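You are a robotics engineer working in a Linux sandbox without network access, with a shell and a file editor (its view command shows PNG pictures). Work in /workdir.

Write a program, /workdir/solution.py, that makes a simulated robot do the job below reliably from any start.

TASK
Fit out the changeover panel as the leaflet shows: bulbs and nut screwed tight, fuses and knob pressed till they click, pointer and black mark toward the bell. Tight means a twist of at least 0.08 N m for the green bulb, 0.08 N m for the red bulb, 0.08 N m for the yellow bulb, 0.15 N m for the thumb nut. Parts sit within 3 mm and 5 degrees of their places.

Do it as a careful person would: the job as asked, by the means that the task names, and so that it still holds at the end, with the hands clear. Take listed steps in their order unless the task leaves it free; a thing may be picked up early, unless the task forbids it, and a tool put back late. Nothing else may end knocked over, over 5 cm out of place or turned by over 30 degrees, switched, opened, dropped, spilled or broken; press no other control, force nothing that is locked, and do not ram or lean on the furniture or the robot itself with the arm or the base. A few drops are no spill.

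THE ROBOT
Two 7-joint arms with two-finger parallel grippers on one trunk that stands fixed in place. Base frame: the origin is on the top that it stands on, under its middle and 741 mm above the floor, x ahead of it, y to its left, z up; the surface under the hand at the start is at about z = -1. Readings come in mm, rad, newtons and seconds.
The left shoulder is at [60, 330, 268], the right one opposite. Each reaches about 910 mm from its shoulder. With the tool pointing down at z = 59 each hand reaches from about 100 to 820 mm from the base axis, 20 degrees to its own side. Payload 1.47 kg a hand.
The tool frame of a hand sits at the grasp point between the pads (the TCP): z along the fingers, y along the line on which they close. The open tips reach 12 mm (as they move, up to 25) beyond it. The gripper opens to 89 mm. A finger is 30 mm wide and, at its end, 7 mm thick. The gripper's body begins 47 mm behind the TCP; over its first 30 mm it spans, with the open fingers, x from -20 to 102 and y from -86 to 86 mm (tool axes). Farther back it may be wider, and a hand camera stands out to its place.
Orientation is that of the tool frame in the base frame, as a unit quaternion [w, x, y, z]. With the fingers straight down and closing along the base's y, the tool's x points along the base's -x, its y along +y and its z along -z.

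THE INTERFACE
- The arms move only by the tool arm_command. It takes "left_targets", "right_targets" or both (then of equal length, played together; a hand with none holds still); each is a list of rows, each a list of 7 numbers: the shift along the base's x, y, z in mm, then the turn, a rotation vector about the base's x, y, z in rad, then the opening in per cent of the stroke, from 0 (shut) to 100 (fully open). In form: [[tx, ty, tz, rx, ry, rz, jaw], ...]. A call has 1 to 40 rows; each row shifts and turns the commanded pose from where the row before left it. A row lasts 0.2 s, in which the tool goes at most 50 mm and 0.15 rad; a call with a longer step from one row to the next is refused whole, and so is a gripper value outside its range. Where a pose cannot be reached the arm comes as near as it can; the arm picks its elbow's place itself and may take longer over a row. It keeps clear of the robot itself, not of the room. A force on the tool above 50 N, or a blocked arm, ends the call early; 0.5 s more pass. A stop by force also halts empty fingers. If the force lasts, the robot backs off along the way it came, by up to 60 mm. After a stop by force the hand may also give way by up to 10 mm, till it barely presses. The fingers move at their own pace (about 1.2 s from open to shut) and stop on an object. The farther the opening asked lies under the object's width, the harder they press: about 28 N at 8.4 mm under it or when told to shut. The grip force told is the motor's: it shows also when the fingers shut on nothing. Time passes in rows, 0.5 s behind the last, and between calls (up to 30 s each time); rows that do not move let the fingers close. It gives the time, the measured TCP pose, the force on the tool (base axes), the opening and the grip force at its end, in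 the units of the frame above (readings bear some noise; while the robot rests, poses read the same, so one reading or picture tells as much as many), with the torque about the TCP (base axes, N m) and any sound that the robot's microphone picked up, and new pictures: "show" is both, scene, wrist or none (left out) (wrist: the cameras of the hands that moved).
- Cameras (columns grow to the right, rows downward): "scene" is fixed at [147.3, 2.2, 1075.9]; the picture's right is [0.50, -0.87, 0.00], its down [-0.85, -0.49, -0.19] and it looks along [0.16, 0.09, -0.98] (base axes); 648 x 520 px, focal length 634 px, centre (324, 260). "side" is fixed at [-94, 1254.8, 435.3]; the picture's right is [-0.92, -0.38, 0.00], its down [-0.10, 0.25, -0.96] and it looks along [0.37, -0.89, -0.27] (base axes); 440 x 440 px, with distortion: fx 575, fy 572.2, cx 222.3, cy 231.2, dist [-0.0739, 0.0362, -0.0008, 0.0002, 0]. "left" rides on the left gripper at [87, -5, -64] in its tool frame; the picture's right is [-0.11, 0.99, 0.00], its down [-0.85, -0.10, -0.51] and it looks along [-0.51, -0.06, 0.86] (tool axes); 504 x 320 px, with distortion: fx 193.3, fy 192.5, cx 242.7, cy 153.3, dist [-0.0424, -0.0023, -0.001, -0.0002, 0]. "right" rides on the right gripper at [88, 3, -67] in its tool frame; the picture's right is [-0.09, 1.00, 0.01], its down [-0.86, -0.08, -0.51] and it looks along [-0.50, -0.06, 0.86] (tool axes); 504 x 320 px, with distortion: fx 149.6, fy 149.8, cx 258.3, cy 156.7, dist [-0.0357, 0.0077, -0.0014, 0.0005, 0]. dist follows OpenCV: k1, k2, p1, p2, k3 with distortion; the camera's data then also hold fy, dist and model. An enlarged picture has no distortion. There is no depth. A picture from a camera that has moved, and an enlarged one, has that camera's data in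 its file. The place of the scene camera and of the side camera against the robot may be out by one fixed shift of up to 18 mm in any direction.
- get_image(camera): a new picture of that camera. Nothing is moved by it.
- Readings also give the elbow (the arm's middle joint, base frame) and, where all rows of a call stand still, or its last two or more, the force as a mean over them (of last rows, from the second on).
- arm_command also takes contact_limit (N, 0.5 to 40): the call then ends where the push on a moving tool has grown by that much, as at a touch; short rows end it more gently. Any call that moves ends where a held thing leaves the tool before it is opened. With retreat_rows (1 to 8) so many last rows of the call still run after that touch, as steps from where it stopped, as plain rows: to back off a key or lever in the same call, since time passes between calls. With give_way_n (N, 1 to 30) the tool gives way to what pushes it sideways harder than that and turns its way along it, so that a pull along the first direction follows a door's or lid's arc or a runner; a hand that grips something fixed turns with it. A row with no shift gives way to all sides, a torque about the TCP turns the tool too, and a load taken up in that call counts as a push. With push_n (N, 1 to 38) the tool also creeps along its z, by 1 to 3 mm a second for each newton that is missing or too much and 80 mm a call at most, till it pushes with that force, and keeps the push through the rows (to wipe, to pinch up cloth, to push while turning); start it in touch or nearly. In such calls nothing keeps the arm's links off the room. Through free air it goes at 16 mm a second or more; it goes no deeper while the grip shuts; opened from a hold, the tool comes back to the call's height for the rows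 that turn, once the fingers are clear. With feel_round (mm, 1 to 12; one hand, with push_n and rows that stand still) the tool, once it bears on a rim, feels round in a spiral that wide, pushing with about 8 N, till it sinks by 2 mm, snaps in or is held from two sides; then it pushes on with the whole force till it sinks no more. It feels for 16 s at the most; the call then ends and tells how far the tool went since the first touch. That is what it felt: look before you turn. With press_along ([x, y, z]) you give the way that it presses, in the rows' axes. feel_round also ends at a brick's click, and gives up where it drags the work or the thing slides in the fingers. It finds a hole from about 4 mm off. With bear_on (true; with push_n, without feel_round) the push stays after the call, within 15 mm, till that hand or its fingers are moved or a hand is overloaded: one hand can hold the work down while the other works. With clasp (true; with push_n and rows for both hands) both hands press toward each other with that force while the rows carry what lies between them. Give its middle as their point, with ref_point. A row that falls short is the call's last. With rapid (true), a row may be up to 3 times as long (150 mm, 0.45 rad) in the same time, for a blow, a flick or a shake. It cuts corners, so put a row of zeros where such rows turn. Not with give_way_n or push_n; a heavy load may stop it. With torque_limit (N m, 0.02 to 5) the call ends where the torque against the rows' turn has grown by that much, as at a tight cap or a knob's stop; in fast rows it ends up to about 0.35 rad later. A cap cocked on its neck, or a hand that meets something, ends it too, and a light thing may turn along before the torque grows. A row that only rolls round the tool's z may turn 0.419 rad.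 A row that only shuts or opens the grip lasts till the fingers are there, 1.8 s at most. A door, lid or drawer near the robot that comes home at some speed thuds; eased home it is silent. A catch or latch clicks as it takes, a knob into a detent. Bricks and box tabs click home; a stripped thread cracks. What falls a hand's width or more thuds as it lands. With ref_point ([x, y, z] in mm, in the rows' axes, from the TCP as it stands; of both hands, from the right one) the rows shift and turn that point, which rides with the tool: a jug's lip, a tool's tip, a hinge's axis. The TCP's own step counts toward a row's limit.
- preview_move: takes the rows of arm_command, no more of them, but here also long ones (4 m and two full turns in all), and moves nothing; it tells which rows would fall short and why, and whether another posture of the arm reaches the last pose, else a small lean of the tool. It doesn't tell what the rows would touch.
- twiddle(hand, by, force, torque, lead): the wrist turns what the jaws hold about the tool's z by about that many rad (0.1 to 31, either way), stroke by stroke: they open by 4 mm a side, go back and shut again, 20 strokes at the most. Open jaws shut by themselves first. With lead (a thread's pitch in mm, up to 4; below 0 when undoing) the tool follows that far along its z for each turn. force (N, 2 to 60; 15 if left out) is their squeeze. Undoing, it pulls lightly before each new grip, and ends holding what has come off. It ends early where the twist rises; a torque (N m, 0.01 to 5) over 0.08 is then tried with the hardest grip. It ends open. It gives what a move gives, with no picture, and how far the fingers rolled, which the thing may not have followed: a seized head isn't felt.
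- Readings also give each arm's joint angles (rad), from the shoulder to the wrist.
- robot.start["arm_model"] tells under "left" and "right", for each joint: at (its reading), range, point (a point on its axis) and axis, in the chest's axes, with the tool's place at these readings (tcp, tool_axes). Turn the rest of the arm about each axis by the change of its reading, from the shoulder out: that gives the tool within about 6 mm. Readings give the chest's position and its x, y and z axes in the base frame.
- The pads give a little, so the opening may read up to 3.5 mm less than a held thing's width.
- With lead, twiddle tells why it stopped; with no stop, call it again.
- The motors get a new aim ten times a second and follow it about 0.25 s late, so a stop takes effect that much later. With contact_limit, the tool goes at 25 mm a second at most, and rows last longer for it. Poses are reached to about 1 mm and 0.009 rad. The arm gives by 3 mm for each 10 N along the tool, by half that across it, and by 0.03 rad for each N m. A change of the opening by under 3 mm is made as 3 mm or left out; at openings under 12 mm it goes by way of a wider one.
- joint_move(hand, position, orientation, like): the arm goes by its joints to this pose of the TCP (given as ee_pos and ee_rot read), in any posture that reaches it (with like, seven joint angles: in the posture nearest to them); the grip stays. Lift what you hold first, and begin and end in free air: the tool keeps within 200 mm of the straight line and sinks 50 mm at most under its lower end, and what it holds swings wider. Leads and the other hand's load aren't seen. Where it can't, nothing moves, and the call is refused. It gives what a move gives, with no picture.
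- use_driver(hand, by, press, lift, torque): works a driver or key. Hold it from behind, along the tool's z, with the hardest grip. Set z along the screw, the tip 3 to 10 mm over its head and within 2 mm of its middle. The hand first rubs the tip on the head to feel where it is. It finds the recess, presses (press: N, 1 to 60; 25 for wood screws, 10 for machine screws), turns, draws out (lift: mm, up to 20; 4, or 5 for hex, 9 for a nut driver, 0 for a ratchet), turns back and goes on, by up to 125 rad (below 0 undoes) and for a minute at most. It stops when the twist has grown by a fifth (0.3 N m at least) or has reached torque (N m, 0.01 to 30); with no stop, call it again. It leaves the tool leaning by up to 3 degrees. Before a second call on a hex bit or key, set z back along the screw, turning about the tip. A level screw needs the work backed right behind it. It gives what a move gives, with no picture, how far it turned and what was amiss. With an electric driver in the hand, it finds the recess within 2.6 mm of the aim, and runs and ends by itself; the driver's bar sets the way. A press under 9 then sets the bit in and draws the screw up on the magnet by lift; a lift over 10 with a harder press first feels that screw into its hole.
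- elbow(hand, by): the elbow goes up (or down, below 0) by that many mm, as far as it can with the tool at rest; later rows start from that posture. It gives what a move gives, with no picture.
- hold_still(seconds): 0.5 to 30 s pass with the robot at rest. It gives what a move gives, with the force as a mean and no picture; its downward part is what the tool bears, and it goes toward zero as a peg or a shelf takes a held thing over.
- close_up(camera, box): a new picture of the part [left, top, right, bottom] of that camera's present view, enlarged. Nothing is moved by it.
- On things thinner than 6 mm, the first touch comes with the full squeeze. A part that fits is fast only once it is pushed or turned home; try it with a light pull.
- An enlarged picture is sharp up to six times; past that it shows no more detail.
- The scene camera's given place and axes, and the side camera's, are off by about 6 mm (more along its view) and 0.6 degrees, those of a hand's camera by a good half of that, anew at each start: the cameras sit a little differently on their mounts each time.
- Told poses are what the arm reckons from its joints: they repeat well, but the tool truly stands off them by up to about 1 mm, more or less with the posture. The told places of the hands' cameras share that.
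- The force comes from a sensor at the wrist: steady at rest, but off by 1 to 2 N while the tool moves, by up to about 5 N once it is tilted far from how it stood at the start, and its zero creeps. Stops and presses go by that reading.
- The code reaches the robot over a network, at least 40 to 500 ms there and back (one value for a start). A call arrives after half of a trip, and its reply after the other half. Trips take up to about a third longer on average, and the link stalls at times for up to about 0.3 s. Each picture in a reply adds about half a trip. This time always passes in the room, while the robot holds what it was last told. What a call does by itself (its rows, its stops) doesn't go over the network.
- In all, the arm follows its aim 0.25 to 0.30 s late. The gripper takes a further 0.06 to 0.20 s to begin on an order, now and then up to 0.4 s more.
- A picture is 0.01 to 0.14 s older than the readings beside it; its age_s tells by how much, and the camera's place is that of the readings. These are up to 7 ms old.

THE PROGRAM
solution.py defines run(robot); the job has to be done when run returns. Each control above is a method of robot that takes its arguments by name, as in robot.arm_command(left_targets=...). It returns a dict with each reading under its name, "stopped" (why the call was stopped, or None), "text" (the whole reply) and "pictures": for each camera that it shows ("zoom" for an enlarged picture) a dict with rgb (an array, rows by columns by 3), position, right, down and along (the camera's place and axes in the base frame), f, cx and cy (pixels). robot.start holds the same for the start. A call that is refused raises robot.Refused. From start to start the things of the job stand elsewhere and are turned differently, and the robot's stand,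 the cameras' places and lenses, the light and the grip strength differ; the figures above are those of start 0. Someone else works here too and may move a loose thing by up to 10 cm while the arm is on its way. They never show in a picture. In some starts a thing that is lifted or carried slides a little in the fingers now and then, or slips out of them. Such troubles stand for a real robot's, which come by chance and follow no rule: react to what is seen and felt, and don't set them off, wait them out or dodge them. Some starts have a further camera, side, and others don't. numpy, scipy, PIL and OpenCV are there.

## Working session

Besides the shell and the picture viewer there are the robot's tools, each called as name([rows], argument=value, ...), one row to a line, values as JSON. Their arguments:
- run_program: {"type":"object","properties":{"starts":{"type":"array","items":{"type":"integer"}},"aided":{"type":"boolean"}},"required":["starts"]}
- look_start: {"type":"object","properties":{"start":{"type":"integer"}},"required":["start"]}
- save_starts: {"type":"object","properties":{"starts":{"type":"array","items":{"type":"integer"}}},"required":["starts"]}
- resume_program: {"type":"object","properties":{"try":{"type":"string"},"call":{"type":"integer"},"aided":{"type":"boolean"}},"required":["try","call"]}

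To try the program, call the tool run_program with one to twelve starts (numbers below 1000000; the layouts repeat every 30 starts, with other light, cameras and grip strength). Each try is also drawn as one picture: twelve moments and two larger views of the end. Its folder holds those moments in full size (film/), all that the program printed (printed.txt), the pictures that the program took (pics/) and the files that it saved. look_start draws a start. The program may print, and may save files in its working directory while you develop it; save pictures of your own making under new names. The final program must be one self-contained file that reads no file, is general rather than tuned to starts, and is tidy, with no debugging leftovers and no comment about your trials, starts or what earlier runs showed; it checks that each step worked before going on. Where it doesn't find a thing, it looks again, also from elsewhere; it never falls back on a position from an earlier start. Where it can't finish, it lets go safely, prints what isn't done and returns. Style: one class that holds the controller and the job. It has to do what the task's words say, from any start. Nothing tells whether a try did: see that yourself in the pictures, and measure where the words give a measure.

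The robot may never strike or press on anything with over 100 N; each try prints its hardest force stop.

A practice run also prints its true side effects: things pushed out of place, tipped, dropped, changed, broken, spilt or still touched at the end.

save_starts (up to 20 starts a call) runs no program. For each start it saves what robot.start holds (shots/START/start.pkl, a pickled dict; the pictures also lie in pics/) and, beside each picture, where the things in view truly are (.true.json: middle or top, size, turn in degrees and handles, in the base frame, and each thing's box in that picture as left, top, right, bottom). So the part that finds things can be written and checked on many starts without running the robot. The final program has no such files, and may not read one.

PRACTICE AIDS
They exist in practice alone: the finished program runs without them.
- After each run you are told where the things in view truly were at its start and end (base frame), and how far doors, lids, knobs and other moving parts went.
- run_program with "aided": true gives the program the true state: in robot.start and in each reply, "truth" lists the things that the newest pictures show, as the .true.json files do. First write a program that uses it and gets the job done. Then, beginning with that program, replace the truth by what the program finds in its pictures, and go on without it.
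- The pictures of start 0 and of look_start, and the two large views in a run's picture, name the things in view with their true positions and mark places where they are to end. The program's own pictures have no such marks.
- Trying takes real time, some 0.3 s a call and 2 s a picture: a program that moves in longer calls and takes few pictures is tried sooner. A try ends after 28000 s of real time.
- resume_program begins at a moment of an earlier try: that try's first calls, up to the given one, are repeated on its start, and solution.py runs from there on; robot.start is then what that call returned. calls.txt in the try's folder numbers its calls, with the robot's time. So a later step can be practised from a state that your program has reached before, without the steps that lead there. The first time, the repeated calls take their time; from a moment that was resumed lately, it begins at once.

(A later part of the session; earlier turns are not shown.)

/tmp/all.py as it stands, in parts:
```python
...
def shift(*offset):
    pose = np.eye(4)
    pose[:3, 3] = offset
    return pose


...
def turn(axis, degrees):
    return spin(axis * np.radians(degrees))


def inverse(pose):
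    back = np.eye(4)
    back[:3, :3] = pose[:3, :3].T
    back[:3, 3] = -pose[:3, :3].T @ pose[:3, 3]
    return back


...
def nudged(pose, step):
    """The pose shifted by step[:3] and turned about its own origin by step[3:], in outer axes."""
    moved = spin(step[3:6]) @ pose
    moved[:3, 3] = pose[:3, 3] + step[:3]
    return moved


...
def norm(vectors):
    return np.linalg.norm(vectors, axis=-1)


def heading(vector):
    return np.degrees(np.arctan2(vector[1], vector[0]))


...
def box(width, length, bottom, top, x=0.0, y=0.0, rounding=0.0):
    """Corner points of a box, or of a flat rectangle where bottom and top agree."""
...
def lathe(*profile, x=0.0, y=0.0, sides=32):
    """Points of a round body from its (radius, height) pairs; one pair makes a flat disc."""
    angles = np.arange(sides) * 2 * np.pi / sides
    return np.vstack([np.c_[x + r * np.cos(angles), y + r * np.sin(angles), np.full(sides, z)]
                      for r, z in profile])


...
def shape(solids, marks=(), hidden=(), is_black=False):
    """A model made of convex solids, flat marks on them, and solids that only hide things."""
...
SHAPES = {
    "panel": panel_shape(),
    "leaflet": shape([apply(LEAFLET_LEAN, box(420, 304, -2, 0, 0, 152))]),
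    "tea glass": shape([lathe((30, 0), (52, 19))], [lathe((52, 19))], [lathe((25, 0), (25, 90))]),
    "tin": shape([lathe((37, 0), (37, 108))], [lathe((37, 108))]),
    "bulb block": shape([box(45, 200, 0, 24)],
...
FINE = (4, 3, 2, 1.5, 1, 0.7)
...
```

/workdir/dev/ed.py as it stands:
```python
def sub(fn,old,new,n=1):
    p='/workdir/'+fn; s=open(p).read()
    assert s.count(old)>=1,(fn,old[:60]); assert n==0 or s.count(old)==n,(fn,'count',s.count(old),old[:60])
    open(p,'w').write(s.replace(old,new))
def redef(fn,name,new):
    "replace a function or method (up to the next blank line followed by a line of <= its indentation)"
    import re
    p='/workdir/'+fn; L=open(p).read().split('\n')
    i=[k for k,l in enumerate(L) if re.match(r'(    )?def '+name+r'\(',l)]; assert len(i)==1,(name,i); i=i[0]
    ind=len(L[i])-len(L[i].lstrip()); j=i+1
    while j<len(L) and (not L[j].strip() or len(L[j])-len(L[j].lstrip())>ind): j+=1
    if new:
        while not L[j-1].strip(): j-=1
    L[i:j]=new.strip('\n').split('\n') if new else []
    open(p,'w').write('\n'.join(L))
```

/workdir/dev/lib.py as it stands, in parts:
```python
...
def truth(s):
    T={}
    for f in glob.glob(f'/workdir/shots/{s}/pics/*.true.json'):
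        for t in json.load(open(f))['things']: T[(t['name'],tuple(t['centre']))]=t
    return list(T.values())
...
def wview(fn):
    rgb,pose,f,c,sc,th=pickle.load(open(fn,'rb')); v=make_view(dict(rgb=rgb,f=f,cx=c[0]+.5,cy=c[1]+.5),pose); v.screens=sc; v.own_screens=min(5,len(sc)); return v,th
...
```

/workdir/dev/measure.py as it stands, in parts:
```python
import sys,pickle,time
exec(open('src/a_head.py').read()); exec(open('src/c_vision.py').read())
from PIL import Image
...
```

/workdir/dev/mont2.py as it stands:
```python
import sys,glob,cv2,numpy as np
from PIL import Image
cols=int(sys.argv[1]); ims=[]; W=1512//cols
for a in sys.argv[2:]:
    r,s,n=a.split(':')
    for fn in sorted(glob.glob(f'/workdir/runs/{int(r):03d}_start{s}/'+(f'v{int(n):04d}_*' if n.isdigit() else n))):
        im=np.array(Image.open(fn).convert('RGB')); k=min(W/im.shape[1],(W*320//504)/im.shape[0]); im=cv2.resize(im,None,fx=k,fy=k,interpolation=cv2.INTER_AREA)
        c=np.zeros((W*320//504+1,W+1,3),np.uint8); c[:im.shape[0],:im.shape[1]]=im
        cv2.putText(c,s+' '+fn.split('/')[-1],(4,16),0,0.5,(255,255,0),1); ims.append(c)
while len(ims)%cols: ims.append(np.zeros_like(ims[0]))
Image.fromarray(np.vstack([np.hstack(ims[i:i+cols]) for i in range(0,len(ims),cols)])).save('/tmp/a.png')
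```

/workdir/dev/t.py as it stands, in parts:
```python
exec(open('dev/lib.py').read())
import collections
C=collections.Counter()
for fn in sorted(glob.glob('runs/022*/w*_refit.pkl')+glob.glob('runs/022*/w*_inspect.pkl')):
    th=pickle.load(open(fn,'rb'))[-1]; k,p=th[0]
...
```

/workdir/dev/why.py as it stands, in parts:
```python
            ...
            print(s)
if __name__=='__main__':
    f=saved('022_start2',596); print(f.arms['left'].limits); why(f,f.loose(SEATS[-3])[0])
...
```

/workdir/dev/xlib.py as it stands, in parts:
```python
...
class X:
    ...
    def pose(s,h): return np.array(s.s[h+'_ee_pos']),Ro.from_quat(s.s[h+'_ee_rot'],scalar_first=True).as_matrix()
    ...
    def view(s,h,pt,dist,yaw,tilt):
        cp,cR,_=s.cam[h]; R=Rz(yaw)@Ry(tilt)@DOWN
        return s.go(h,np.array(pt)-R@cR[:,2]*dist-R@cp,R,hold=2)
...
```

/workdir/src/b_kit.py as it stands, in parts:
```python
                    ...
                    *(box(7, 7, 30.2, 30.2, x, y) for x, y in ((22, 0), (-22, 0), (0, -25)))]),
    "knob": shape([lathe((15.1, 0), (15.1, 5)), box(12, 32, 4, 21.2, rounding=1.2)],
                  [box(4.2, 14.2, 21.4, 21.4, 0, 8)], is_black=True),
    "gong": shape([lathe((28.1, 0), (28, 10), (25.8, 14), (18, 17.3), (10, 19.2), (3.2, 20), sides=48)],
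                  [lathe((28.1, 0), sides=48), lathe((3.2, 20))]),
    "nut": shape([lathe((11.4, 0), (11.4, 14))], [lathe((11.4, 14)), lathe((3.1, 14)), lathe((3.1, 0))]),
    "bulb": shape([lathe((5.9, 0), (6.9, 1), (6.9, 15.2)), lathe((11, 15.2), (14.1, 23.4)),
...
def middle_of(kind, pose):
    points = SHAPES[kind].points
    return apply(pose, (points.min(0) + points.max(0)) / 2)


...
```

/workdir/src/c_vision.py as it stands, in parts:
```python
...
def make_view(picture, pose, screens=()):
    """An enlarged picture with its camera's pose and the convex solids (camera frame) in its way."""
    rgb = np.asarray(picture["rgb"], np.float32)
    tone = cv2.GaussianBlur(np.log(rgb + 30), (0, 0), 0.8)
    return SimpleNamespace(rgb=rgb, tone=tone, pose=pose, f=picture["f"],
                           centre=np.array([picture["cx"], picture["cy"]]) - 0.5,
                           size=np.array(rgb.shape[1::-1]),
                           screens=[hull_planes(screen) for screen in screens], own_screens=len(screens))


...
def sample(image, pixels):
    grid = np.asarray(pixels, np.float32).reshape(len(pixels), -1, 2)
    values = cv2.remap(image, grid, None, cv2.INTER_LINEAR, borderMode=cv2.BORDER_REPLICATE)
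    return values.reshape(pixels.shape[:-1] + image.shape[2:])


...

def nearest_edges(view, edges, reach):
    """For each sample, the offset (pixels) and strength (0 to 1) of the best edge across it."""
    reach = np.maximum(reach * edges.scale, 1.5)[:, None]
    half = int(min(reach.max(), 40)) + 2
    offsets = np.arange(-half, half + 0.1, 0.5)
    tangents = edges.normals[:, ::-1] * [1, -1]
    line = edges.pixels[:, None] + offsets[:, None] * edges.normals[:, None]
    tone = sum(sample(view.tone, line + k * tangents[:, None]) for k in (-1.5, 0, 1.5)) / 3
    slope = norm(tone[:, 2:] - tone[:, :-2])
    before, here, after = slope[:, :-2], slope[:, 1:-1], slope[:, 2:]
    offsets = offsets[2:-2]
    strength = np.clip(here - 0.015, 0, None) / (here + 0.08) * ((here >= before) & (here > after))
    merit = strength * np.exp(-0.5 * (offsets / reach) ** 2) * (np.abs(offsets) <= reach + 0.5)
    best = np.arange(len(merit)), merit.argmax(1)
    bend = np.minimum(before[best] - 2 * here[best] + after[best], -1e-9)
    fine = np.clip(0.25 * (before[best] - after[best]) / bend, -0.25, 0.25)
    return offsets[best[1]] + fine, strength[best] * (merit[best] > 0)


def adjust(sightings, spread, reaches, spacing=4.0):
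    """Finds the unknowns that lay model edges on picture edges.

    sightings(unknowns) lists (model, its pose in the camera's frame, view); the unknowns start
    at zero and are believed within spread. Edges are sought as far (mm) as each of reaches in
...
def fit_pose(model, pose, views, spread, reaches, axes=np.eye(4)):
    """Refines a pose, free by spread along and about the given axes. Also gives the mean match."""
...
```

```bash
cd /workdir && grep -H "SLID" runs/022*/log.txt runs/019*/log.txt | grep -v knob | cut -c6-140; grep -h "\] hold " runs/022*/log.txt | sed -E 's/^\[[^]]*\] hold //' | tr -d '[]' | python3 -c "
import sys,numpy as np,collections
np.set_printoptions(precision=2,suppress=True,linewidth=200)
D=collections.defaultdict(list)
for l in sys.stdin: a=l.split(); D[a[0]].append([float(x) for x in a[1:8]])
for k,v in D.items(): v=np.array(v); print(k,len(v),'min',v.min(0),'max',v.max(0),'mean',v.mean(0))"
cat > dev/measure3.py <<'E'
exec(open('dev/lib.py').read())
def lazy(fn,black):
    def f(d):
        s,m=fn(SimpleNamespace(**d)); return SimpleNamespace(points=np.vstack([*s,*m]),make=lambda: shape(s,m,is_black=black))
    return f
_outline=outline
def outline(model,*a): return _outline(model.make() if hasattr(model,'make') else model,*a)
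def sets(kind):
    out=[]
    for d in sorted(glob.glob('runs/022*')+glob.glob('runs/02[3-9]*')):
        fs=sorted(glob.glob(d+'/w*_refit.pkl')); N=[int(x.split('/w')[-1][:4]) for x in fs]
        for a,b,n,m in zip(fs,fs[1:],N,N[1:]):
            if m-n==3 and pickle.load(open(b,'rb'))[-1][0][0]==kind:
                (v,_),(w,th)=wview(a),wview(b)
                if fit_pose(SHAPES[kind],th[0][1],[w],[1,1,1,0,0,0],FINE[2:])[1]>.6: out.append(([v,w],th[0][1]))
        for a in sorted(glob.glob(d+'/w*_examine0.pkl')):
            if pickle.load(open(a,'rb'))[-1][0][0]==kind:
                V=[wview(x) for x in sorted(glob.glob(a.replace('examine0','examine?')))]; out.append(([v for v,_ in V],V[0][1][0][1]))
    return out
def go(fn,P):
    kind=fn.__name__; mk=lazy(fn,kind=='knob'); keys=list(P); R=[]
    for views,T0 in sets(kind)[:24]:
        n=len(views)
        def sg(x):
            m=mk({k:P[k]+x[6+3*n+i] for i,k in enumerate(keys)}); T=nudged(T0,x[:6])
            return [(m,inverse(shift(*x[6+3*i:9+3*i])@v.pose)@T,v) for i,v in enumerate(views)]
        if kind in('knob','cover','gong','nut'): T0=shift(*T0[:3,3])@turn(Z,heading(T0[:,0]))
        x,ms=adjust(sg,[1,1,1,.003,.003,.02]+[.1 if n==2 else .3]*3*n+[.7]*len(keys),[2,2,1.5,1,1,.7,.7,.5],3)
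        R.append([n,np.mean(ms)]+[P[k]+x[6+3*n+i] for i,k in enumerate(keys)])
    R=np.array(R); print(kind,keys); print('   now    ',np.array([0,0]+list(P.values()),float))
    for n in(2,3):
        if (R[:,0]==n).any(): print((R[:,0]==n).sum(),'median',np.median(R[R[:,0]==n],0),'\n      std',R[R[:,0]==n].std(0))
def knob(p): return [lathe((p.r,0),(p.r,p.z1)),box(p.w,p.l,4,p.z,rounding=p.rr)],[box(p.mw,p.ml,p.z+p.mz,p.z+p.mz,0,p.my)]
def fuse(p): return [box(p.bw,p.bl,0,p.bz,rounding=1),box(p.fw,p.fl,p.bz,p.fz,rounding=p.fr),box(p.hw,p.hl,p.fz,p.z,rounding=p.hr)],[box(4,26,p.z+.2,p.z+.2)]
def bulb(p): return [lathe((p.r0-1,0),(p.r0,1),(p.r0,p.z1)),lathe((p.r1,p.z1),(p.r,p.z2)),lathe((p.r,p.z2),(p.r,53),(p.r4,56),(p.r5,59.5),(5.6,p.z6))],[]
def nut(p): return [lathe((p.r,0),(p.r,p.z))],[lathe((p.r,p.z)),lathe((p.hr,p.z))]
def gong(p): return [lathe((p.r,0),(p.r2,10),(p.r3,14),(18,p.z4),(10,p.z5),(p.hr,p.z),sides=48)],[lathe((p.r,0),sides=48),lathe((p.hr,p.z))]
if __name__=='__main__':
  go(knob,dict(r=15.1,z1=5,w=12,l=32,z=21.2,rr=1.2,mw=4.2,ml=14.2,mz=.2,my=8))
  go(fuse,dict(bw=10,bl=44,bz=12,fw=22,fl=52,fz=20,fr=1.8,hw=16.2,hl=40,z=36,hr=2.8))
  go(bulb,dict(r0=6.9,z1=15.2,r1=11,r=14.1,z2=23.4,r4=13.6,r5=10.8,z6=60.7))
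  go(nut,dict(r=11.4,z=14,hr=3.1))
  go(gong,dict(r=28.1,r2=28,r3=25.8,z4=17.3,z5=19.2,z=20,hr=3.2))
E
timeout 550 python3 dev/measure3.py
```

```text
022_start0/log.txt:[903 c425] SLID bulb 0.75 [-0.88  0.85  1.2  -0.54  0.26  0.61] 28.00
022_start0/log.txt:[1016 c458] SLID bulb 0.86 [-1.66  0.28  2.14  0.02 -0.34 -0.17] 28.00
022_start3/log.txt:[143 c65] SLID fuse 0.93 [ 0.58  0.03  5.51  0.16  5.23 -0.17] 40.00
022_start3/log.txt:[279 c145] SLID cover 0.88 [ 0.26  0.06  5.03 -0.02  0.1  -0.13] 66.10
022_start3/log.txt:[1198 c489] SLID bulb 0.86 [-0.97 -0.16  1.08  0.06 -0.07  0.16] 27.50
022_start6/log.txt:[131 c64] SLID fuse 0.92 [-3.64 -0.01  0.86 -0.05 -3.99  0.06] 39.90
022_start6/log.txt:[276 c147] SLID fuse 0.85 [-0.21 -0.03  1.48  0.11 -1.94  0.01] 51.90
022_start6/log.txt:[366 c199] SLID cover 0.89 [ 0.   -0.12  4.85  0.25 -0.2  -0.  ] 54.00
022_start8/log.txt:[1161 c502] SLID bulb 0.84 [-1.    0.02  0.9   0.07  0.69  0.15] 27.50
022_start9/log.txt:[1198 c550] SLID bulb 0.76 [-1.33  0.02  1.55 -0.02 -1.15  0.01] 28.00
022_start9/log.txt:[1488 c658] SLID bulb 0.80 [-0.61 -0.34 -0.8   0.13 -1.16  0.14] 28.00
022_start9/log.txt:[1610 c695] SLID bulb 0.78 [ 0.23  0.19  0.62 -0.17  1.31  0.17] 28.00
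019_start0/log.txt:[298 c177] SLID cover 0.89 [-0.2   0.    3.96  0.09 -0.18 -0.22] 65.90
019_start4/log.txt:[815 c363] SLID bulb 0.84 [-1.21 -0.24  1.62  0.06 -0.34 -0.23] 27.90
019_start4/log.txt:[877 c398] SLID bulb 0.82 [-1.22 -0.06  1.51 -0.09  0.42 -0.07] 27.60
019_start4/log.txt:[1182 c535] SLID bulb 0.79 [-0.99  0.14  1.47  0.17  0.85 -0.26] 27.90
019_start7/log.txt:[396 c217] SLID cover 0.91 [-0.69 -0.02  4.26  0.09  1.36 -0.03] 66.00
fuse 79 min [ 0.3  -1.28 -0.27 -1.48 -0.18 -2.72 -0.33] max [0.96 1.02 0.24 2.18 0.2  2.55 0.17] mean [ 0.88 -0.12 -0.04  0.09  0.01 -0.14 -0.03]
cover 21 min [ 0.22 -0.71 -0.32 -0.37 -0.14 -0.18 -0.16] max [0.92 0.63 0.07 0.33 0.1  1.14 0.1 ] mean [ 0.8  -0.08 -0.03  0.01 -0.01  0.06 -0.01]
knob 30 min [ 0.6  -0.75 -0.3  -0.39 -0.13 -0.9  -0.13] max [0.93 0.33 0.41 0.24 0.14 0.53 0.12] mean [ 0.83 -0.08 -0.04 -0.03 -0.   -0.18  0.  ]
gong 20 min [ 0.6  -0.46 -0.32 -0.33 -0.12 -1.96 -0.06] max [0.88 0.15 0.05 0.4  0.1  0.39 0.01] mean [ 0.78 -0.09 -0.05  0.01  0.02 -0.43 -0.  ]
nut 18 min [ 0.64 -0.56 -0.28 -0.25 -0.04 -0.25 -0.01] max [0.93 0.51 0.08 0.43 0.04 0.46 0.02] mean [ 0.85  0.01 -0.04  0.   -0.   -0.04  0.  ]
bulb 74 min [ 0.67 -0.76 -0.62 -0.29 -0.3  -0.52 -0.3 ] max [0.97 0.3  0.63 0.65 0.15 0.86 0.2 ] mean [ 0.82 -0.15 -0.03  0.17 -0.    0.08 -0.01]
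knob ['r', 'z1', 'w', 'l', 'z', 'rr', 'mw', 'ml', 'mz', 'my']
   now     [ 0.   0.  15.1  5.  12.  32.  21.2  1.2  4.2 14.2  0.2  8. ]
10 median [ 2.    0.89 15.02  5.03 11.76 31.52 20.95  1.28  4.21 14.33  0.31  8.6 ] 
      std [0.   0.04 0.25 0.09 0.21 0.83 0.39 0.15 0.07 0.1  0.1  0.21]
14 median [ 3.    0.76 14.92  5.23 12.   32.12 21.06  1.1   4.37 14.33  0.27  8.76] 
      std [0.   0.32 0.13 0.19 0.22 0.81 0.22 0.22 0.15 0.1  0.19 0.36]
fuse ['bw', 'bl', 'bz', 'fw', 'fl', 'fz', 'fr', 'hw', 'hl', 'z', 'hr']
   now     [ 0.   0.  10.  44.  12.  22.  52.  20.   1.8 16.2 40.  36.   2.8]
21 median [ 2.    0.95  9.79 44.03 12.13 22.11 52.08 19.24  1.76 16.19 40.18 36.07  2.87] 
      std [0.   0.02 0.78 0.32 0.25 0.2  0.14 0.52 0.16 0.2  0.21 0.28 0.31]
3 median [ 3.    0.91 10.71 43.99 11.78 22.25 52.08 19.78  1.73 16.42 40.14 35.81  2.76] 
      std [0.   0.02 0.33 0.19 0.1  0.21 0.05 0.26 0.11 0.23 0.14 0.28 0.16]
bulb ['r0', 'z1', 'r1', 'r', 'z2', 'r4', 'r5', 'z6']
   now     [ 0.   0.   6.9 15.2 11.  14.1 23.4 13.6 10.8 60.7]
22 median [ 2.    0.9   6.85 15.36 11.04 14.08 23.57 13.62 10.83 60.7 ] 
      std [0.   0.04 0.48 0.27 0.14 0.15 0.26 0.16 0.23 0.08]
2 median [ 3.    0.89  6.85 15.25 11.   13.99 23.42 13.66 10.69 60.64] 
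      std [0.   0.02 0.08 0.03 0.   0.07 0.02 0.01 0.09 0.17]
nut ['r', 'z', 'hr']
   now     [ 0.   0.  11.4 14.   3.1]
9 median [ 2.    0.91 11.5  14.    3.18] 
      std [0.   0.03 0.05 0.07 0.04]
3 median [ 3.    0.09 11.57 13.85  3.1 ] 
      std [0.   0.13 0.34 0.3  0.24]
gong ['r', 'r2', 'r3', 'z4', 'z5', 'z', 'hr']
   now     [ 0.   0.  28.1 28.  25.8 17.3 19.2 20.   3.2]
9 median [ 2.    0.85 28.08 28.01 25.79 17.3  19.2  19.97  3.25] 
      std [0.   0.05 0.1  0.11 0.22 0.57 0.   0.12 0.06]
10 median [ 3.    0.26 27.98 27.95 25.67 17.3  19.2  20.1   3.17] 
      std [0.   0.36 0.17 0.12 0.33 0.   0.   0.15 0.18]
```

```bash
cd /workdir && for s in 0 3 8 9 1; do echo == $s; grep -E "(hold|SLID|sunk) ([a-z]+ )?bulb" runs/022_start$s/log.txt | cut -c1-100; done; grep -h sunk runs/022*/log.txt | sed -E 's/^\[[^]]*\] sunk (green |red |yellow )?//' | tr -d '[]' | awk '{a[$1]=a[$1]" "$4} END{for(k in a) print k,a[k]}'
```

```text
== 0
[744 c363] hold bulb 0.75 [-0.27 -0.04  0.43 -0.    0.59 -0.  ] 28.00
[751 c367] hold bulb 0.88 [-0.33  0.11  0.57 -0.19  0.86 -0.3 ] 28.00
[756 c370] sunk green bulb [-0.32  0.2   6.73 -0.02  0.15  0.04]
[859 c398] hold bulb 0.75 [-0.14 -0.15  0.35 -0.   -0.28 -0.09] 28.00
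[864 c401] hold bulb 0.73 [-0.04 -0.02  0.06 -0.01 -0.04  0.06] 28.00
[896 c421] hold bulb 0.75 [-0.08 -0.12  0.33 -0.01  0.24  0.  ] 28.00
[903 c425] hold bulb 0.67 [ 0.02  0.6  -0.13 -0.08  0.03  0.1 ] 28.00
[903 c425] SLID bulb 0.75 [-0.88  0.85  1.2  -0.54  0.26  0.61] 28.00
[908 c428] sunk red bulb [-1.09  0.12  7.1   0.11  0.11  0.03]
[1010 c454] hold bulb 0.80 [-0.19 -0.07  0.15 -0.11  0.04  0.17] 28.00
[1016 c458] hold bulb 0.78 [-0.39  0.06  0.43 -0.08 -0.48  0.12] 28.00
[1016 c458] SLID bulb 0.86 [-1.66  0.28  2.14  0.02 -0.34 -0.17] 28.00
[1022 c461] sunk yellow bulb [-1.75  0.04 14.92  0.13  0.43 -0.03]
[1023 c463] hold bulb 0.85 [-0.03  0.01 -0.01 -0.01  0.06 -0.02] 28.00
[1028 c466] sunk yellow bulb [-1.16 -0.56 14.97 -0.16  0.43  0.02]
[1032 c467] sunk yellow bulb [-1.41 -0.5   7.61 -0.04 -0.94  0.1 ]
== 3
[857 c366] hold bulb 0.84 [-0.31 -0.14  0.47  0.1   0.04 -0.12] 28.10
[865 c371] hold bulb 0.87 [-0.13 -0.06  0.27  0.01  0.42  0.01] 28.10
[871 c374] sunk green bulb [ 1.23 -0.15  7.45  0.08 -0.04 -0.19]
[978 c400] hold bulb 0.85 [-0.03 -0.02  0.03 -0.01 -0.22  0.08] 28.10
[985 c403] hold bulb 0.85 [-0.06 -0.01  0.04 -0.01  0.12 -0.08] 28.10
[1010 c418] hold bulb 0.86 [-0.13 -0.04  0.2   0.13  0.02 -0.14] 27.50
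[1018 c423] hold bulb 0.88 [-0.22 -0.1   0.24  0.07 -0.04 -0.06] 27.50
[1025 c426] sunk red bulb [-0.58  0.01  7.08  0.09  0.13  0.18]
[1190 c484] hold bulb 0.79 [-0.58  0.08  0.46  0.05  0.23 -0.05] 27.50
[1198 c489] hold bulb 0.78 [-0.27 -0.08  0.23  0.11 -0.14 -0.12] 27.50
[1198 c489] SLID bulb 0.86 [-0.97 -0.16  1.08  0.06 -0.07  0.16] 27.50
[1205 c492] sunk yellow bulb [-1.4  -0.26 14.8  -0.13  0.56 -0.19]
[1207 c494] hold bulb 0.87 [-0.05  0.02  0.04 -0.02 -0.06  0.07] 27.50
[1213 c497] sunk yellow bulb [ 0.11  0.41 16.14  0.17  0.1   0.14]
[1217 c498] sunk yellow bulb [-2.71 -0.36  7.3   0.1  -0.03  0.17]
== 8
[793 c364] hold bulb 0.74 [ 0.2  -0.21 -0.29  0.02  0.17  0.03] 28.00
[801 c369] hold bulb 0.78 [-0.25  0.15  0.15 -0.08 -0.39  0.1 ] 28.00
[807 c372] sunk green bulb [ 1.06  0.45  6.32  0.17  0.25 -0.3 ]
[916 c397] hold bulb 0.79 [ 0.03 -0.07 -0.25 -0.01 -0.13 -0.09] 28.00
[924 c400] hold bulb 0.81 [-0.02  0.07  0.07 -0.01  0.06  0.06] 28.00
[946 c415] hold bulb 0.81 [-0.11  0.15  0.2   0.01  0.17  0.01] 27.50
[953 c420] hold bulb 0.79 [-0.16  0.09  0.19 -0.06  0.02  0.08] 27.50
[958 c423] sunk red bulb [-0.53 -0.39  6.13 -0.08 -0.1   0.21]
[1070 c450] hold bulb 0.86 [-0.6  -0.62  0.31  0.06  0.12 -0.15] 60.80
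[1074 c453] hold bulb 0.94 [-0.17 -0.03  0.03 -0.05  0.09  0.05] 60.80
[1161 c502] hold bulb 0.76 [-0.37  0.08  0.09  0.11  0.33 -0.1 ] 27.50
[1161 c502] SLID bulb 0.84 [-1.    0.02  0.9   0.07  0.69  0.15] 27.50
[1170 c507] hold bulb 0.80 [-0.29 -0.19  0.26  0.13 -0.07 -0.09] 27.50
[1176 c510] sunk yellow bulb [ 0.26  0.55 15.1  -0.17  0.13  0.11]
[1177 c512] hold bulb 0.82 [-0.14 -0.04  0.17  0.08 -0.08 -0.03] 27.50
[1183 c515] sunk yellow bulb [ 0.1   0.22 15.34 -0.11  0.31  0.06]
[1187 c516] sunk yellow bulb [-2.25 -0.32  6.23  0.08 -0.32  0.17]
== 9
[1189 c545] hold bulb 0.79 [ 0.   -0.    0.25  0.08 -0.42 -0.09] 28.00
[1198 c550] hold bulb 0.70 [-0.29  0.09  0.37  0.01 -0.21 -0.01] 28.00
[1198 c550] SLID bulb 0.76 [-1.33  0.02  1.55 -0.02 -1.15  0.01] 28.00
[1205 c553] sunk green bulb [-0.96 -0.18 14.37 -0.09  0.42  0.08]
[1206 c555] hold bulb 0.78 [-0.1   0.    0.16 -0.02 -0.05  0.03] 28.00
[1212 c558] sunk green bulb [-1.14 -0.03 14.96 -0.13  0.47  0.02]
[1217 c559] sunk green bulb [-1.79  0.22  7.12  0.35 -0.49  0.16]
[1488 c658] hold bulb 0.74 [-0.76 -0.35 -0.21  0.02 -0.03  0.03] 28.00
[1488 c658] SLID bulb 0.80 [-0.61 -0.34 -0.8   0.13 -1.16  0.14] 28.00
[1498 c663] hold bulb 0.74 [-0.32  0.12  0.31 -0.07  0.02  0.08] 28.00
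[1504 c666] sunk red bulb [-0.83 -0.1   8.99 -0.3   0.22  0.08]
[1610 c695] hold bulb 0.72 [ 0.3   0.19  0.38 -0.06  0.75  0.06] 28.00
[1610 c695] SLID bulb 0.78 [ 0.23  0.19  0.62 -0.17  1.31  0.17] 28.00
[1619 c700] hold bulb 0.67 [-0.23  0.09  0.37  0.04 -0.14 -0.02] 28.00
[1625 c703] sunk yellow bulb [-1.56 -0.34  6.76 -0.07  0.2  -0.29]
== 1
[798 c415] hold bulb 0.78 [-0.21 -0.09 -0.04 -0.01 -0.19  0.04] 27.90
[801 c418] hold bulb 0.80 [-0.04 -0.    0.05 -0.01 -0.03 -0.07] 27.90
[859 c458] hold bulb 0.83 [-0.07 -0.07  0.21 -0.09  0.32 -0.19] 27.90
[866 c463] hold bulb 0.90 [-0.04  0.02  0.07 -0.01  0.11 -0.05] 27.90
[871 c466] sunk green bulb [-0.36 -0.21  6.13  0.08  0.15 -0.07]
[976 c496] hold bulb 0.93 [-0.25 -0.41  0.65  0.06  0.69  0.14] 27.90
[982 c501] hold bulb 0.94 [-0.25 -0.04 -0.02  0.01 -0.25  0.04] 27.90
[986 c504] sunk red bulb [-0.38 -0.11  9.9   0.01  0.12  0.01]
[1094 c533] hold bulb 0.91 [ 0.22 -0.17 -0.22 -0.03  0.01 -0.04] 27.90
[1097 c536] hold bulb 0.88 [ 0.16 -0.   -0.13  0.   -0.01 -0.01] 27.90
[1127 c555] hold bulb 0.76 [-0.22 -0.4   0.6  -0.03  0.22 -0.01] 27.90
[1134 c560] hold bulb 0.75 [-0.18  0.02  0.27 -0.09 -0.01  0.07] 27.90
[1139 c563] sunk yellow bulb [-0.76 -0.12  6.97 -0.08  0.04 -0.11]
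nut  6.01 5.4 5.8 5.88 5.7 5.78 5.81 5.66 5.79
bulb  6.73 7.1 14.92 14.97 7.61 6.13 9.9 6.97 6.9 7.12 7.28 7.82 7.08 7.22 7.45 7.08 14.8 16.14 7.3 6.51 6.03 7. 6.32 6.13 15.1 15.34 6.23 14.37 14.96 7.12 8.99 6.76
gong  0.47 -0.74 0.09 -0.36 6.74 7.36 -0.33 -0.01 7.16 -0.48 -0.58 -0.84
knob  1.96 9.04 8.58 -1.06 9.15 9.12 -1.72 8.77 9.5 -1.33 1.05 9.6 9.25 -1.32 11.51 11.11 2.12 9.7 9.36 -0.54 1.61
cover  -0.47 5.94 -0.62 -0.65 -0.51 -0.53 -0.63 -0.33 -0.9 1.78 -0.57
fuse  5.31 7.23 4.1 4.87 4.97 4.11 5.04 4.17 4.62 4.8 5.67 5.91 3.91 3.56 3.65 3.62 3.29 4.03 4.36 4.61 4.32 0.46 5.25 5.2 2.9 -0.42 5.28 5.18 3.05 -0.69
```

```bash
cd /workdir && cat > /tmp/e.py <<'E'
exec(open('dev/ed.py').read())
sub('src/b_kit.py','''shape([lathe((15.1, 0), (15.1, 5)), box(12, 32, 4, 21.2, rounding=1.2)],
                  [box(4.2, 14.2, 21.4, 21.4, 0, 8)], is_black=True),''','''shape([lathe((14.95, 0), (14.95, 5)), box(11.9, 31.9, 4, 21, rounding=1.2)],
                  [box(4.2, 14.3, 21.3, 21.3, 0, 8.7)], is_black=True),''')
sub('src/b_kit.py','shape([lathe((11.4, 0), (11.4, 14))], [lathe((11.4, 14)), lathe((3.1, 14)), lathe((3.1, 0))])','shape([lathe((11.5, 0), (11.5, 14))], [lathe((11.5, 14)), lathe((3.2, 14)), lathe((3.2, 0))])')
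E
python3 /tmp/e.py; cat > dev/t.py <<'E'
exec(open('dev/lib.py').read())
import collections
out=collections.defaultdict(list)
for d in sorted(glob.glob('runs/022*')):
    cum=np.zeros(3); cur=None
    L=open(d+'/log.txt').read().split('\n')
    for i,l in enumerate(L):
        if '] gripped' in l: cum=np.zeros(3); cur=None
        m=re.match(r'\[\d+ c(\d+)\] (hold|SLID) (\w+) \S+ \[(.*)\]',l)
        if not m: continue
        cum+=np.array(m[4].split(),float)[:3]
        if 'SLID' in L[i+1]: continue
        v,th=wview(f'{d}/w{int(m[1]):04d}_hold.pkl'); k,p=th[0]
        ray=middle_of(k,p)-v.pose[:3,3]; ray/=norm(ray); A=np.eye(4); A[:3,2]=ray; A[:3,0]=np.cross(v.pose[:3,0],ray); A[:3,0]/=norm(A[:3,0]); A[:3,1]=np.cross(ray,A[:3,0])
        q,mt=max((fit_pose(SHAPES[k],shift(*ray*z)@p,[v],[.4,.3,3,.004,.01,.004],(1.5,1,.7,.5),A) for z in(-2,0,2)),key=lambda x:x[1])
        if cur is None: cur=[]; out[k].append((d[14:],cur))
        cur.append(round(float((q-p)[:3,3]@ray+cum@[-.65,0,.76]),1))
for k,v in out.items(): print(k,' '.join(f'{s}:{c}' for s,c in v).replace(', ',','))
E
python3 dev/t.py; python3 dev/mont2.py 3 22:0:454 22:0:458 22:3:484 22:3:489 22:9:545 22:9:550 22:1:273 22:1:277 22:5:281
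```

```text
fuse 0:[0.6,0.3] 0:[0.6,3.3] 0:[1.3,0.0] 1:[1.3,0.6] 1:[0.3,-0.4] 1:[0.4,1.5] 1:[0.9,0.0] 13:[0.7,-0.8] 13:[1.3,1.0] 13:[0.2,0.1] 13:[0.2,0.6] 16:[0.4,-0.4] 16:[0.2,0.2] 16:[0.8,0.0] 16:[-0.5,-0.5] 2:[1.0] 2:[-0.1,-0.0] 2:[0.6,0.4] 2:[-0.2,-0.3] 2:[2.1,-0.5] 2:[-0.3,0.0] 2:[1.8,0.4] 3:[0.7,4.3] 3:[2.3,0.7] 3:[0.4,-0.4] 5:[0.0,-0.1] 5:[1.1,0.7] 5:[0.4,-0.6] 6:[1.2,4.0] 6:[0.3,2.1] 6:[1.3,0.3] 6:[0.5,0.6] 6:[0.7,1.9] 8:[1.9,1.6] 8:[1.0,-0.1] 8:[1.5,-0.2] 9:[1.3,0.3] 9:[0.9,0.5] 9:[0.7,0.9] 9:[-0.1,1.8]
cover 0:[0.4,0.3] 1:[0.8,0.8,0.7] 13:[-0.1,-0.2] 16:[-0.1,-0.1] 2:[0.3,0.2] 3:[0.1,3.6] 5:[0.4,0.2] 6:[0.1,3.8] 8:[0.3,0.2] 9:[-0.2,-0.2]
knob 0:[-3.7,-3.1] 0:[-2.0,-2.3] 1:[-0.5,-0.5] 1:[1.9,2.1,2.0] 13:[1.3,1.5,1.5] 16:[2.1,1.7,1.5] 2:[-0.5,-1.6] 2:[-1.5,-1.4] 3:[1.7,1.7,1.5] 5:[-1.7,-1.1,-1.1] 8:[1.4,1.4,1.3] 9:[-2.0,-2.0]
gong 0:[0.2,0.4] 1:[-0.1,-0.2] 13:[1.0,0.9] 16:[0.0,-0.0] 2:[0.1,0.1,0.2] 3:[0.3,0.5] 5:[-0.3,-0.3,-0.4] 8:[-0.0,-0.0] 9:[0.5,0.3]
nut 0:[0.8,0.9] 1:[1.0,0.8] 13:[-0.3,-0.2] 16:[0.2,0.5] 2:[-0.1,0.1] 3:[1.3,1.3] 5:[0.9,0.7] 8:[1.4,1.3] 9:[2.0,2.5]
bulb 0:[1.1,1.4] 0:[0.8,1.1] 0:[1.1,1.7] 0:[1.7,3.6,3.6] 1:[0.1,0.2] 1:[0.4,0.3] 1:[1.3,1.2] 1:[-0.4,-0.6] 1:[1.1,1.8] 13:[-0.3,-0.1] 13:[0.7,1.0] 13:[-0.0,-0.1] 13:[0.5,1.4] 16:[0.4,0.6] 16:[0.3,0.1] 16:[0.6,0.6] 16:[0.5,0.4] 16:[0.8,1.1] 3:[2.1,1.7] 3:[0.1,0.2] 3:[0.4,0.8] 3:[1.4,2.6,2.6] 5:[0.8,1.4] 5:[0.1,0.4] 5:[0.0,0.2] 5:[1.0,0.9] 5:[1.0,1.7] 8:[-0.8,0.4] 8:[-0.6,-0.1] 8:[0.3,0.6] 8:[1.0,0.8] 8:[1.4,2.7,2.5] 9:[0.3,3.1,3.2] 9:[0.1,1.1] 9:[0.3,1.8]
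```

View /tmp/a.png

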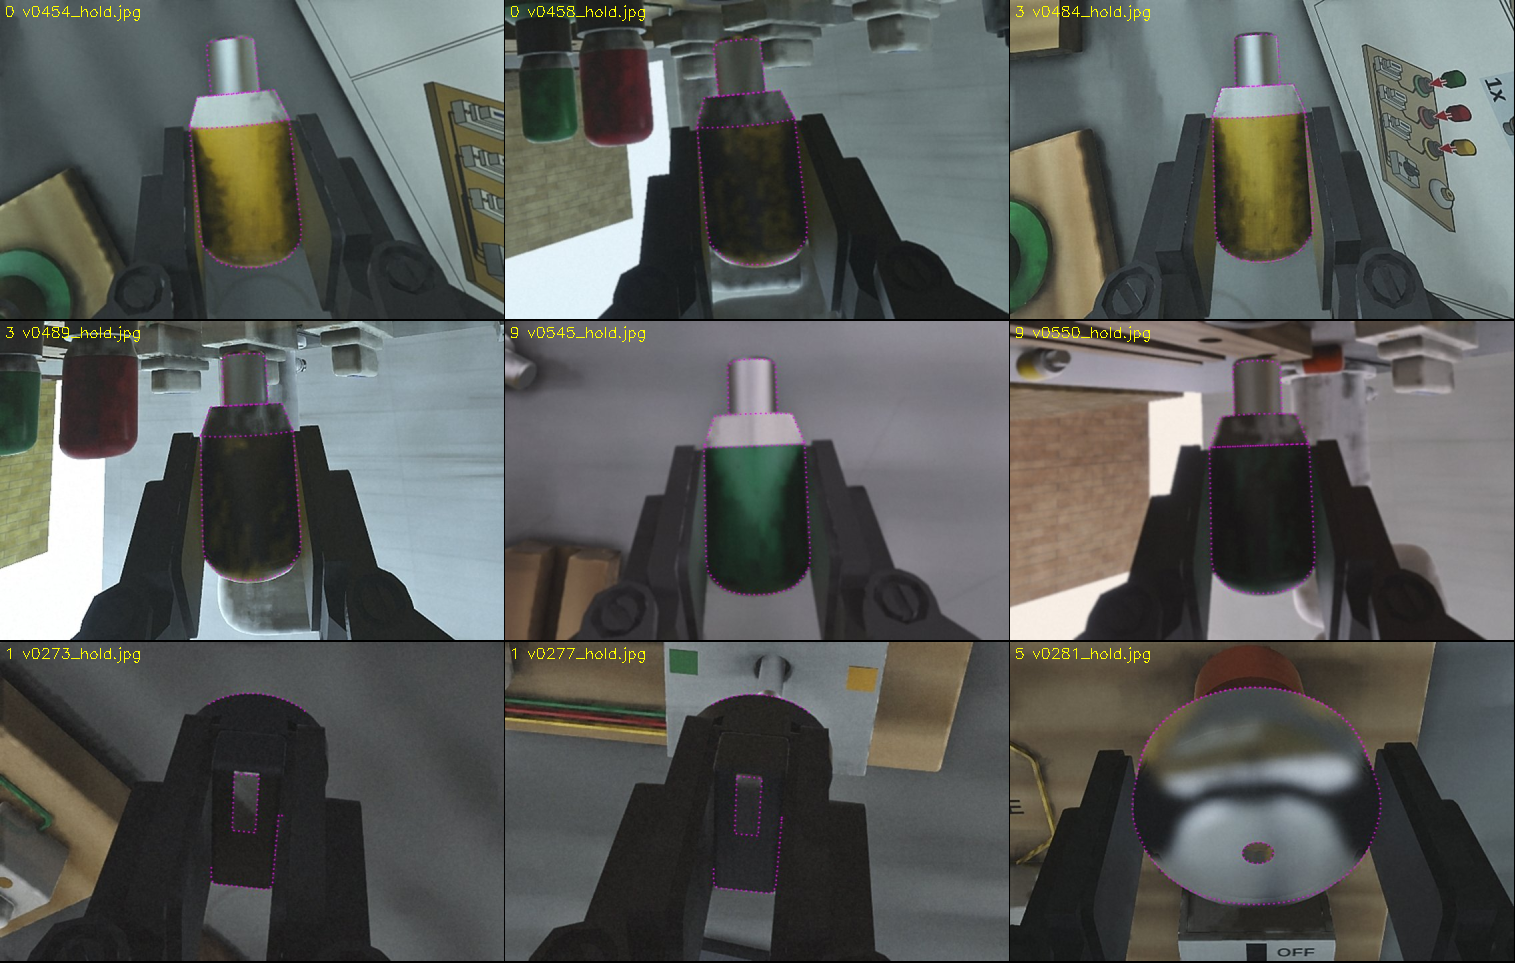

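```bash
cd /workdir && cp dev/t.py dev/depth.py && cat > /tmp/e.py <<'E'
exec(open('dev/ed.py').read())
redef('src/c_vision.py','nearest_edges','''
def nearest_edges(view, edges, reach):
    """For each sample, the offset (pixels) and strength (0 to 1) of the best edge across it.

    An edge lies where the brightness changes fastest, and is as strong as the ratio of that change.
    """
    reach = np.maximum(reach * edges.scale, 1.5)[:, None]
    half = int(min(reach.max(), 40)) + 2
    offsets = np.arange(-half, half + 0.1, 0.5)
    tangents = edges.normals[:, ::-1] * [1, -1]
    line = edges.pixels[:, None] + offsets[:, None] * edges.normals[:, None]
    light = sum(sample(view.light, line + k * tangents[:, None]) for k in (-1.5, 0, 1.5)) / 3
    slope = norm(light[:, 2:] - light[:, :-2])
    before, here, after = slope[:, :-2], slope[:, 1:-1], slope[:, 2:]
    ratio = norm(np.log(light[:, 3:-1] / light[:, 1:-3]))
    offsets = offsets[2:-2]
    strength = np.clip(ratio - 0.015, 0, None) / (ratio + 0.08) * ((here >= before) & (here > after))
    merit = strength * np.exp(-0.5 * (offsets / reach) ** 2) * (np.abs(offsets) <= reach + 0.5)
    best = np.arange(len(merit)), merit.argmax(1)
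    bend = np.minimum(before[best] - 2 * here[best] + after[best], -1e-9)
    fine = np.clip(0.25 * (before[best] - after[best]) / bend, -0.25, 0.25)
    return offsets[best[1]] + fine, strength[best] * (merit[best] > 0)
''')
sub('src/c_vision.py','''    tone = cv2.GaussianBlur(np.log(rgb + 30), (0, 0), 0.8)
    return SimpleNamespace(rgb=rgb, tone=tone, pose=pose, f=picture["f"],''','''    light = cv2.GaussianBlur(rgb + 30, (0, 0), 0.8)
    return SimpleNamespace(rgb=rgb, light=light, tone=np.log(light), pose=pose, f=picture["f"],''')
E
python3 /tmp/e.py; (python3 dev/depth.py > /tmp/d.txt & timeout 550 python3 dev/measure3.py | grep -v std; wait; cat /tmp/d.txt)
```

```text
knob ['r', 'z1', 'w', 'l', 'z', 'rr', 'mw', 'ml', 'mz', 'my']
   now     [ 0.   0.  15.1  5.  12.  32.  21.2  1.2  4.2 14.2  0.2  8. ]
10 median [ 2.    0.89 15.04  5.04 11.79 31.57 20.87  1.29  4.15 14.22  0.28  8.63] 
14 median [ 3.    0.76 14.94  5.24 12.   32.1  21.06  1.13  4.31 14.27  0.27  8.76] 
fuse ['bw', 'bl', 'bz', 'fw', 'fl', 'fz', 'fr', 'hw', 'hl', 'z', 'hr']
   now     [ 0.   0.  10.  44.  12.  22.  52.  20.   1.8 16.2 40.  36.   2.8]
21 median [ 2.    0.95  9.76 43.99 12.08 22.08 52.07 19.25  1.76 16.16 40.12 36.02  2.85] 
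3 median [ 3.    0.91 10.67 43.94 11.77 22.24 52.06 19.74  1.74 16.47 40.11 35.74  2.73] 
bulb ['r0', 'z1', 'r1', 'r', 'z2', 'r4', 'r5', 'z6']
   now     [ 0.   0.   6.9 15.2 11.  14.1 23.4 13.6 10.8 60.7]
22 median [ 2.    0.9   6.84 15.33 11.03 14.08 23.56 13.63 10.81 60.7 ] 
2 median [ 3.    0.89  6.86 15.25 10.99 13.99 23.37 13.66 10.68 60.64] 
nut ['r', 'z', 'hr']
   now     [ 0.   0.  11.4 14.   3.1]
9 median [ 2.    0.91 11.5  14.02  3.2 ] 
3 median [ 3.    0.09 11.62 13.85  3.1 ] 
gong ['r', 'r2', 'r3', 'z4', 'z5', 'z', 'hr']
   now     [ 0.   0.  28.1 28.  25.8 17.3 19.2 20.   3.2]
9 median [ 2.    0.85 28.07 27.99 25.75 17.3  19.2  19.98  3.29] 
10 median [ 3.    0.21 27.96 27.95 25.77 17.3  19.2  20.09  3.2 ] 
fuse 0:[0.7,0.4] 0:[0.5,3.4] 0:[1.2,0.2] 1:[1.2,0.6] 1:[0.2,-0.4] 1:[0.6,1.5] 1:[0.9,-0.0] 13:[0.6,-0.7] 13:[1.2,1.0] 13:[0.3,0.2] 13:[0.2,0.7] 16:[0.4,-0.5] 16:[0.2,0.2] 16:[0.7,0.1] 16:[-0.5,-0.5] 2:[0.9] 2:[-0.1,-0.0] 2:[0.5,0.5] 2:[-0.1,-0.3] 2:[0.3,-0.6] 2:[-0.3,0.0] 2:[1.9,0.4] 3:[0.7,4.4] 3:[2.3,0.7] 3:[0.3,-0.3] 5:[0.1,-0.1] 5:[1.2,0.8] 5:[0.4,-0.6] 6:[1.3,4.0] 6:[0.3,2.1] 6:[1.2,0.3] 6:[0.5,0.7] 6:[0.6,1.9] 8:[1.8,1.5] 8:[1.0,-0.0] 8:[1.3,-0.0] 9:[1.1,0.4] 9:[1.0,0.4] 9:[0.9,1.1] 9:[-0.1,2.0]
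cover 0:[0.5,0.4] 1:[0.8,0.9,0.8] 13:[-0.1,-0.1] 16:[-0.0,-0.0] 2:[0.3,0.2] 3:[0.1,3.6] 5:[0.4,0.2] 6:[0.2,3.9] 8:[0.4,0.3] 9:[-0.0,-0.1]
knob 0:[-3.8,-3.2] 0:[-2.0,-2.4] 1:[-0.6,-0.6] 1:[1.8,2.0,1.9] 13:[1.2,1.5,1.4] 16:[2.1,1.6,1.4] 2:[-0.7,-1.7] 2:[-1.5,-1.5] 3:[1.7,1.7,1.5] 5:[-1.8,-1.2,-1.3] 8:[1.6,1.4,1.3] 9:[-2.2,-2.3]
gong 0:[0.2,0.4] 1:[-0.1,-0.2] 13:[0.9,0.9] 16:[0.0,-0.0] 2:[0.0,0.1,0.2] 3:[0.3,0.4] 5:[-0.3,-0.4,-0.4] 8:[-0.1,-0.1] 9:[0.4,0.4]
nut 0:[0.8,0.8] 1:[0.8,0.7] 13:[-0.3,-0.2] 16:[0.1,0.3] 2:[-0.2,0.1] 3:[1.2,1.2] 5:[0.8,0.7] 8:[1.2,1.2] 9:[1.7,2.2]
bulb 0:[0.9,1.4] 0:[0.9,1.3] 0:[1.1,1.5] 0:[1.9,3.5,3.4] 1:[0.2,0.3] 1:[0.3,0.3] 1:[1.1,1.1] 1:[-0.4,-0.5] 1:[1.1,1.7] 13:[-0.3,-0.1] 13:[0.6,0.9] 13:[0.1,-0.0] 13:[0.7,1.3] 16:[0.4,0.5] 16:[0.3,0.2] 16:[0.6,0.6] 16:[0.7,0.5] 16:[1.0,1.0] 3:[2.0,1.5] 3:[0.0,0.2] 3:[0.4,0.7] 3:[1.4,2.4,2.5] 5:[0.8,1.2] 5:[0.1,0.3] 5:[-0.0,0.1] 5:[0.9,0.9] 5:[1.0,1.5] 8:[-0.7,0.2] 8:[-0.3,-0.1] 8:[0.4,0.6] 8:[1.0,0.8] 8:[1.5,2.3,2.2] 9:[0.4,2.3,2.5] 9:[0.1,0.8] 9:[0.3,1.5]
```

```bash
cd /workdir && cat > dev/t.py <<'E'
__name__='x'; exec(open('dev/measure3.py').read())
def knob(p): return [lathe((p.r,0),(p.r,p.z1)),box(p.w,p.l,4,p.z,0,p.by,rounding=p.rr)],[box(p.mw,p.ml,p.z+p.mz,p.z+p.mz,0,p.my)]
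go(knob,dict(r=15,z1=5,w=12,l=32,by=1,z=21,rr=1.2,mw=4.2,ml=14.2,mz=.2,my=9))
print([(t['size'],t['centre'],t['yaw']) for s in (0,1) for t in truth(s) if 'knob' in t['name']])
E
python3 dev/t.py
```

```text
knob ['r', 'z1', 'w', 'l', 'by', 'z', 'rr', 'mw', 'ml', 'mz', 'my']
   now     [ 0.   0.  15.   5.  12.  32.   1.  21.   1.2  4.2 14.2  0.2  9. ]
10 median [ 2.    0.9  15.06  5.   11.81 32.    1.05 20.97  1.09  4.14 14.22  0.26  8.99] 
      std [0.   0.03 0.04 0.06 0.16 0.09 0.16 0.09 0.12 0.04 0.11 0.08 0.09]
14 median [ 3.    0.83 14.94  5.26 11.92 31.84  1.01 20.89  1.16  4.31 14.26  0.44  9.01] 
      std [0.   0.34 0.09 0.13 0.13 0.16 0.08 0.12 0.15 0.09 0.06 0.14 0.05]
[([30.0, 32.0, 21.0], [160.0, -250.0, 10.0], 38.0), ([30.0, 32.0, 21.0], [205.0, -389.0, 5.0], -11.0)]
```

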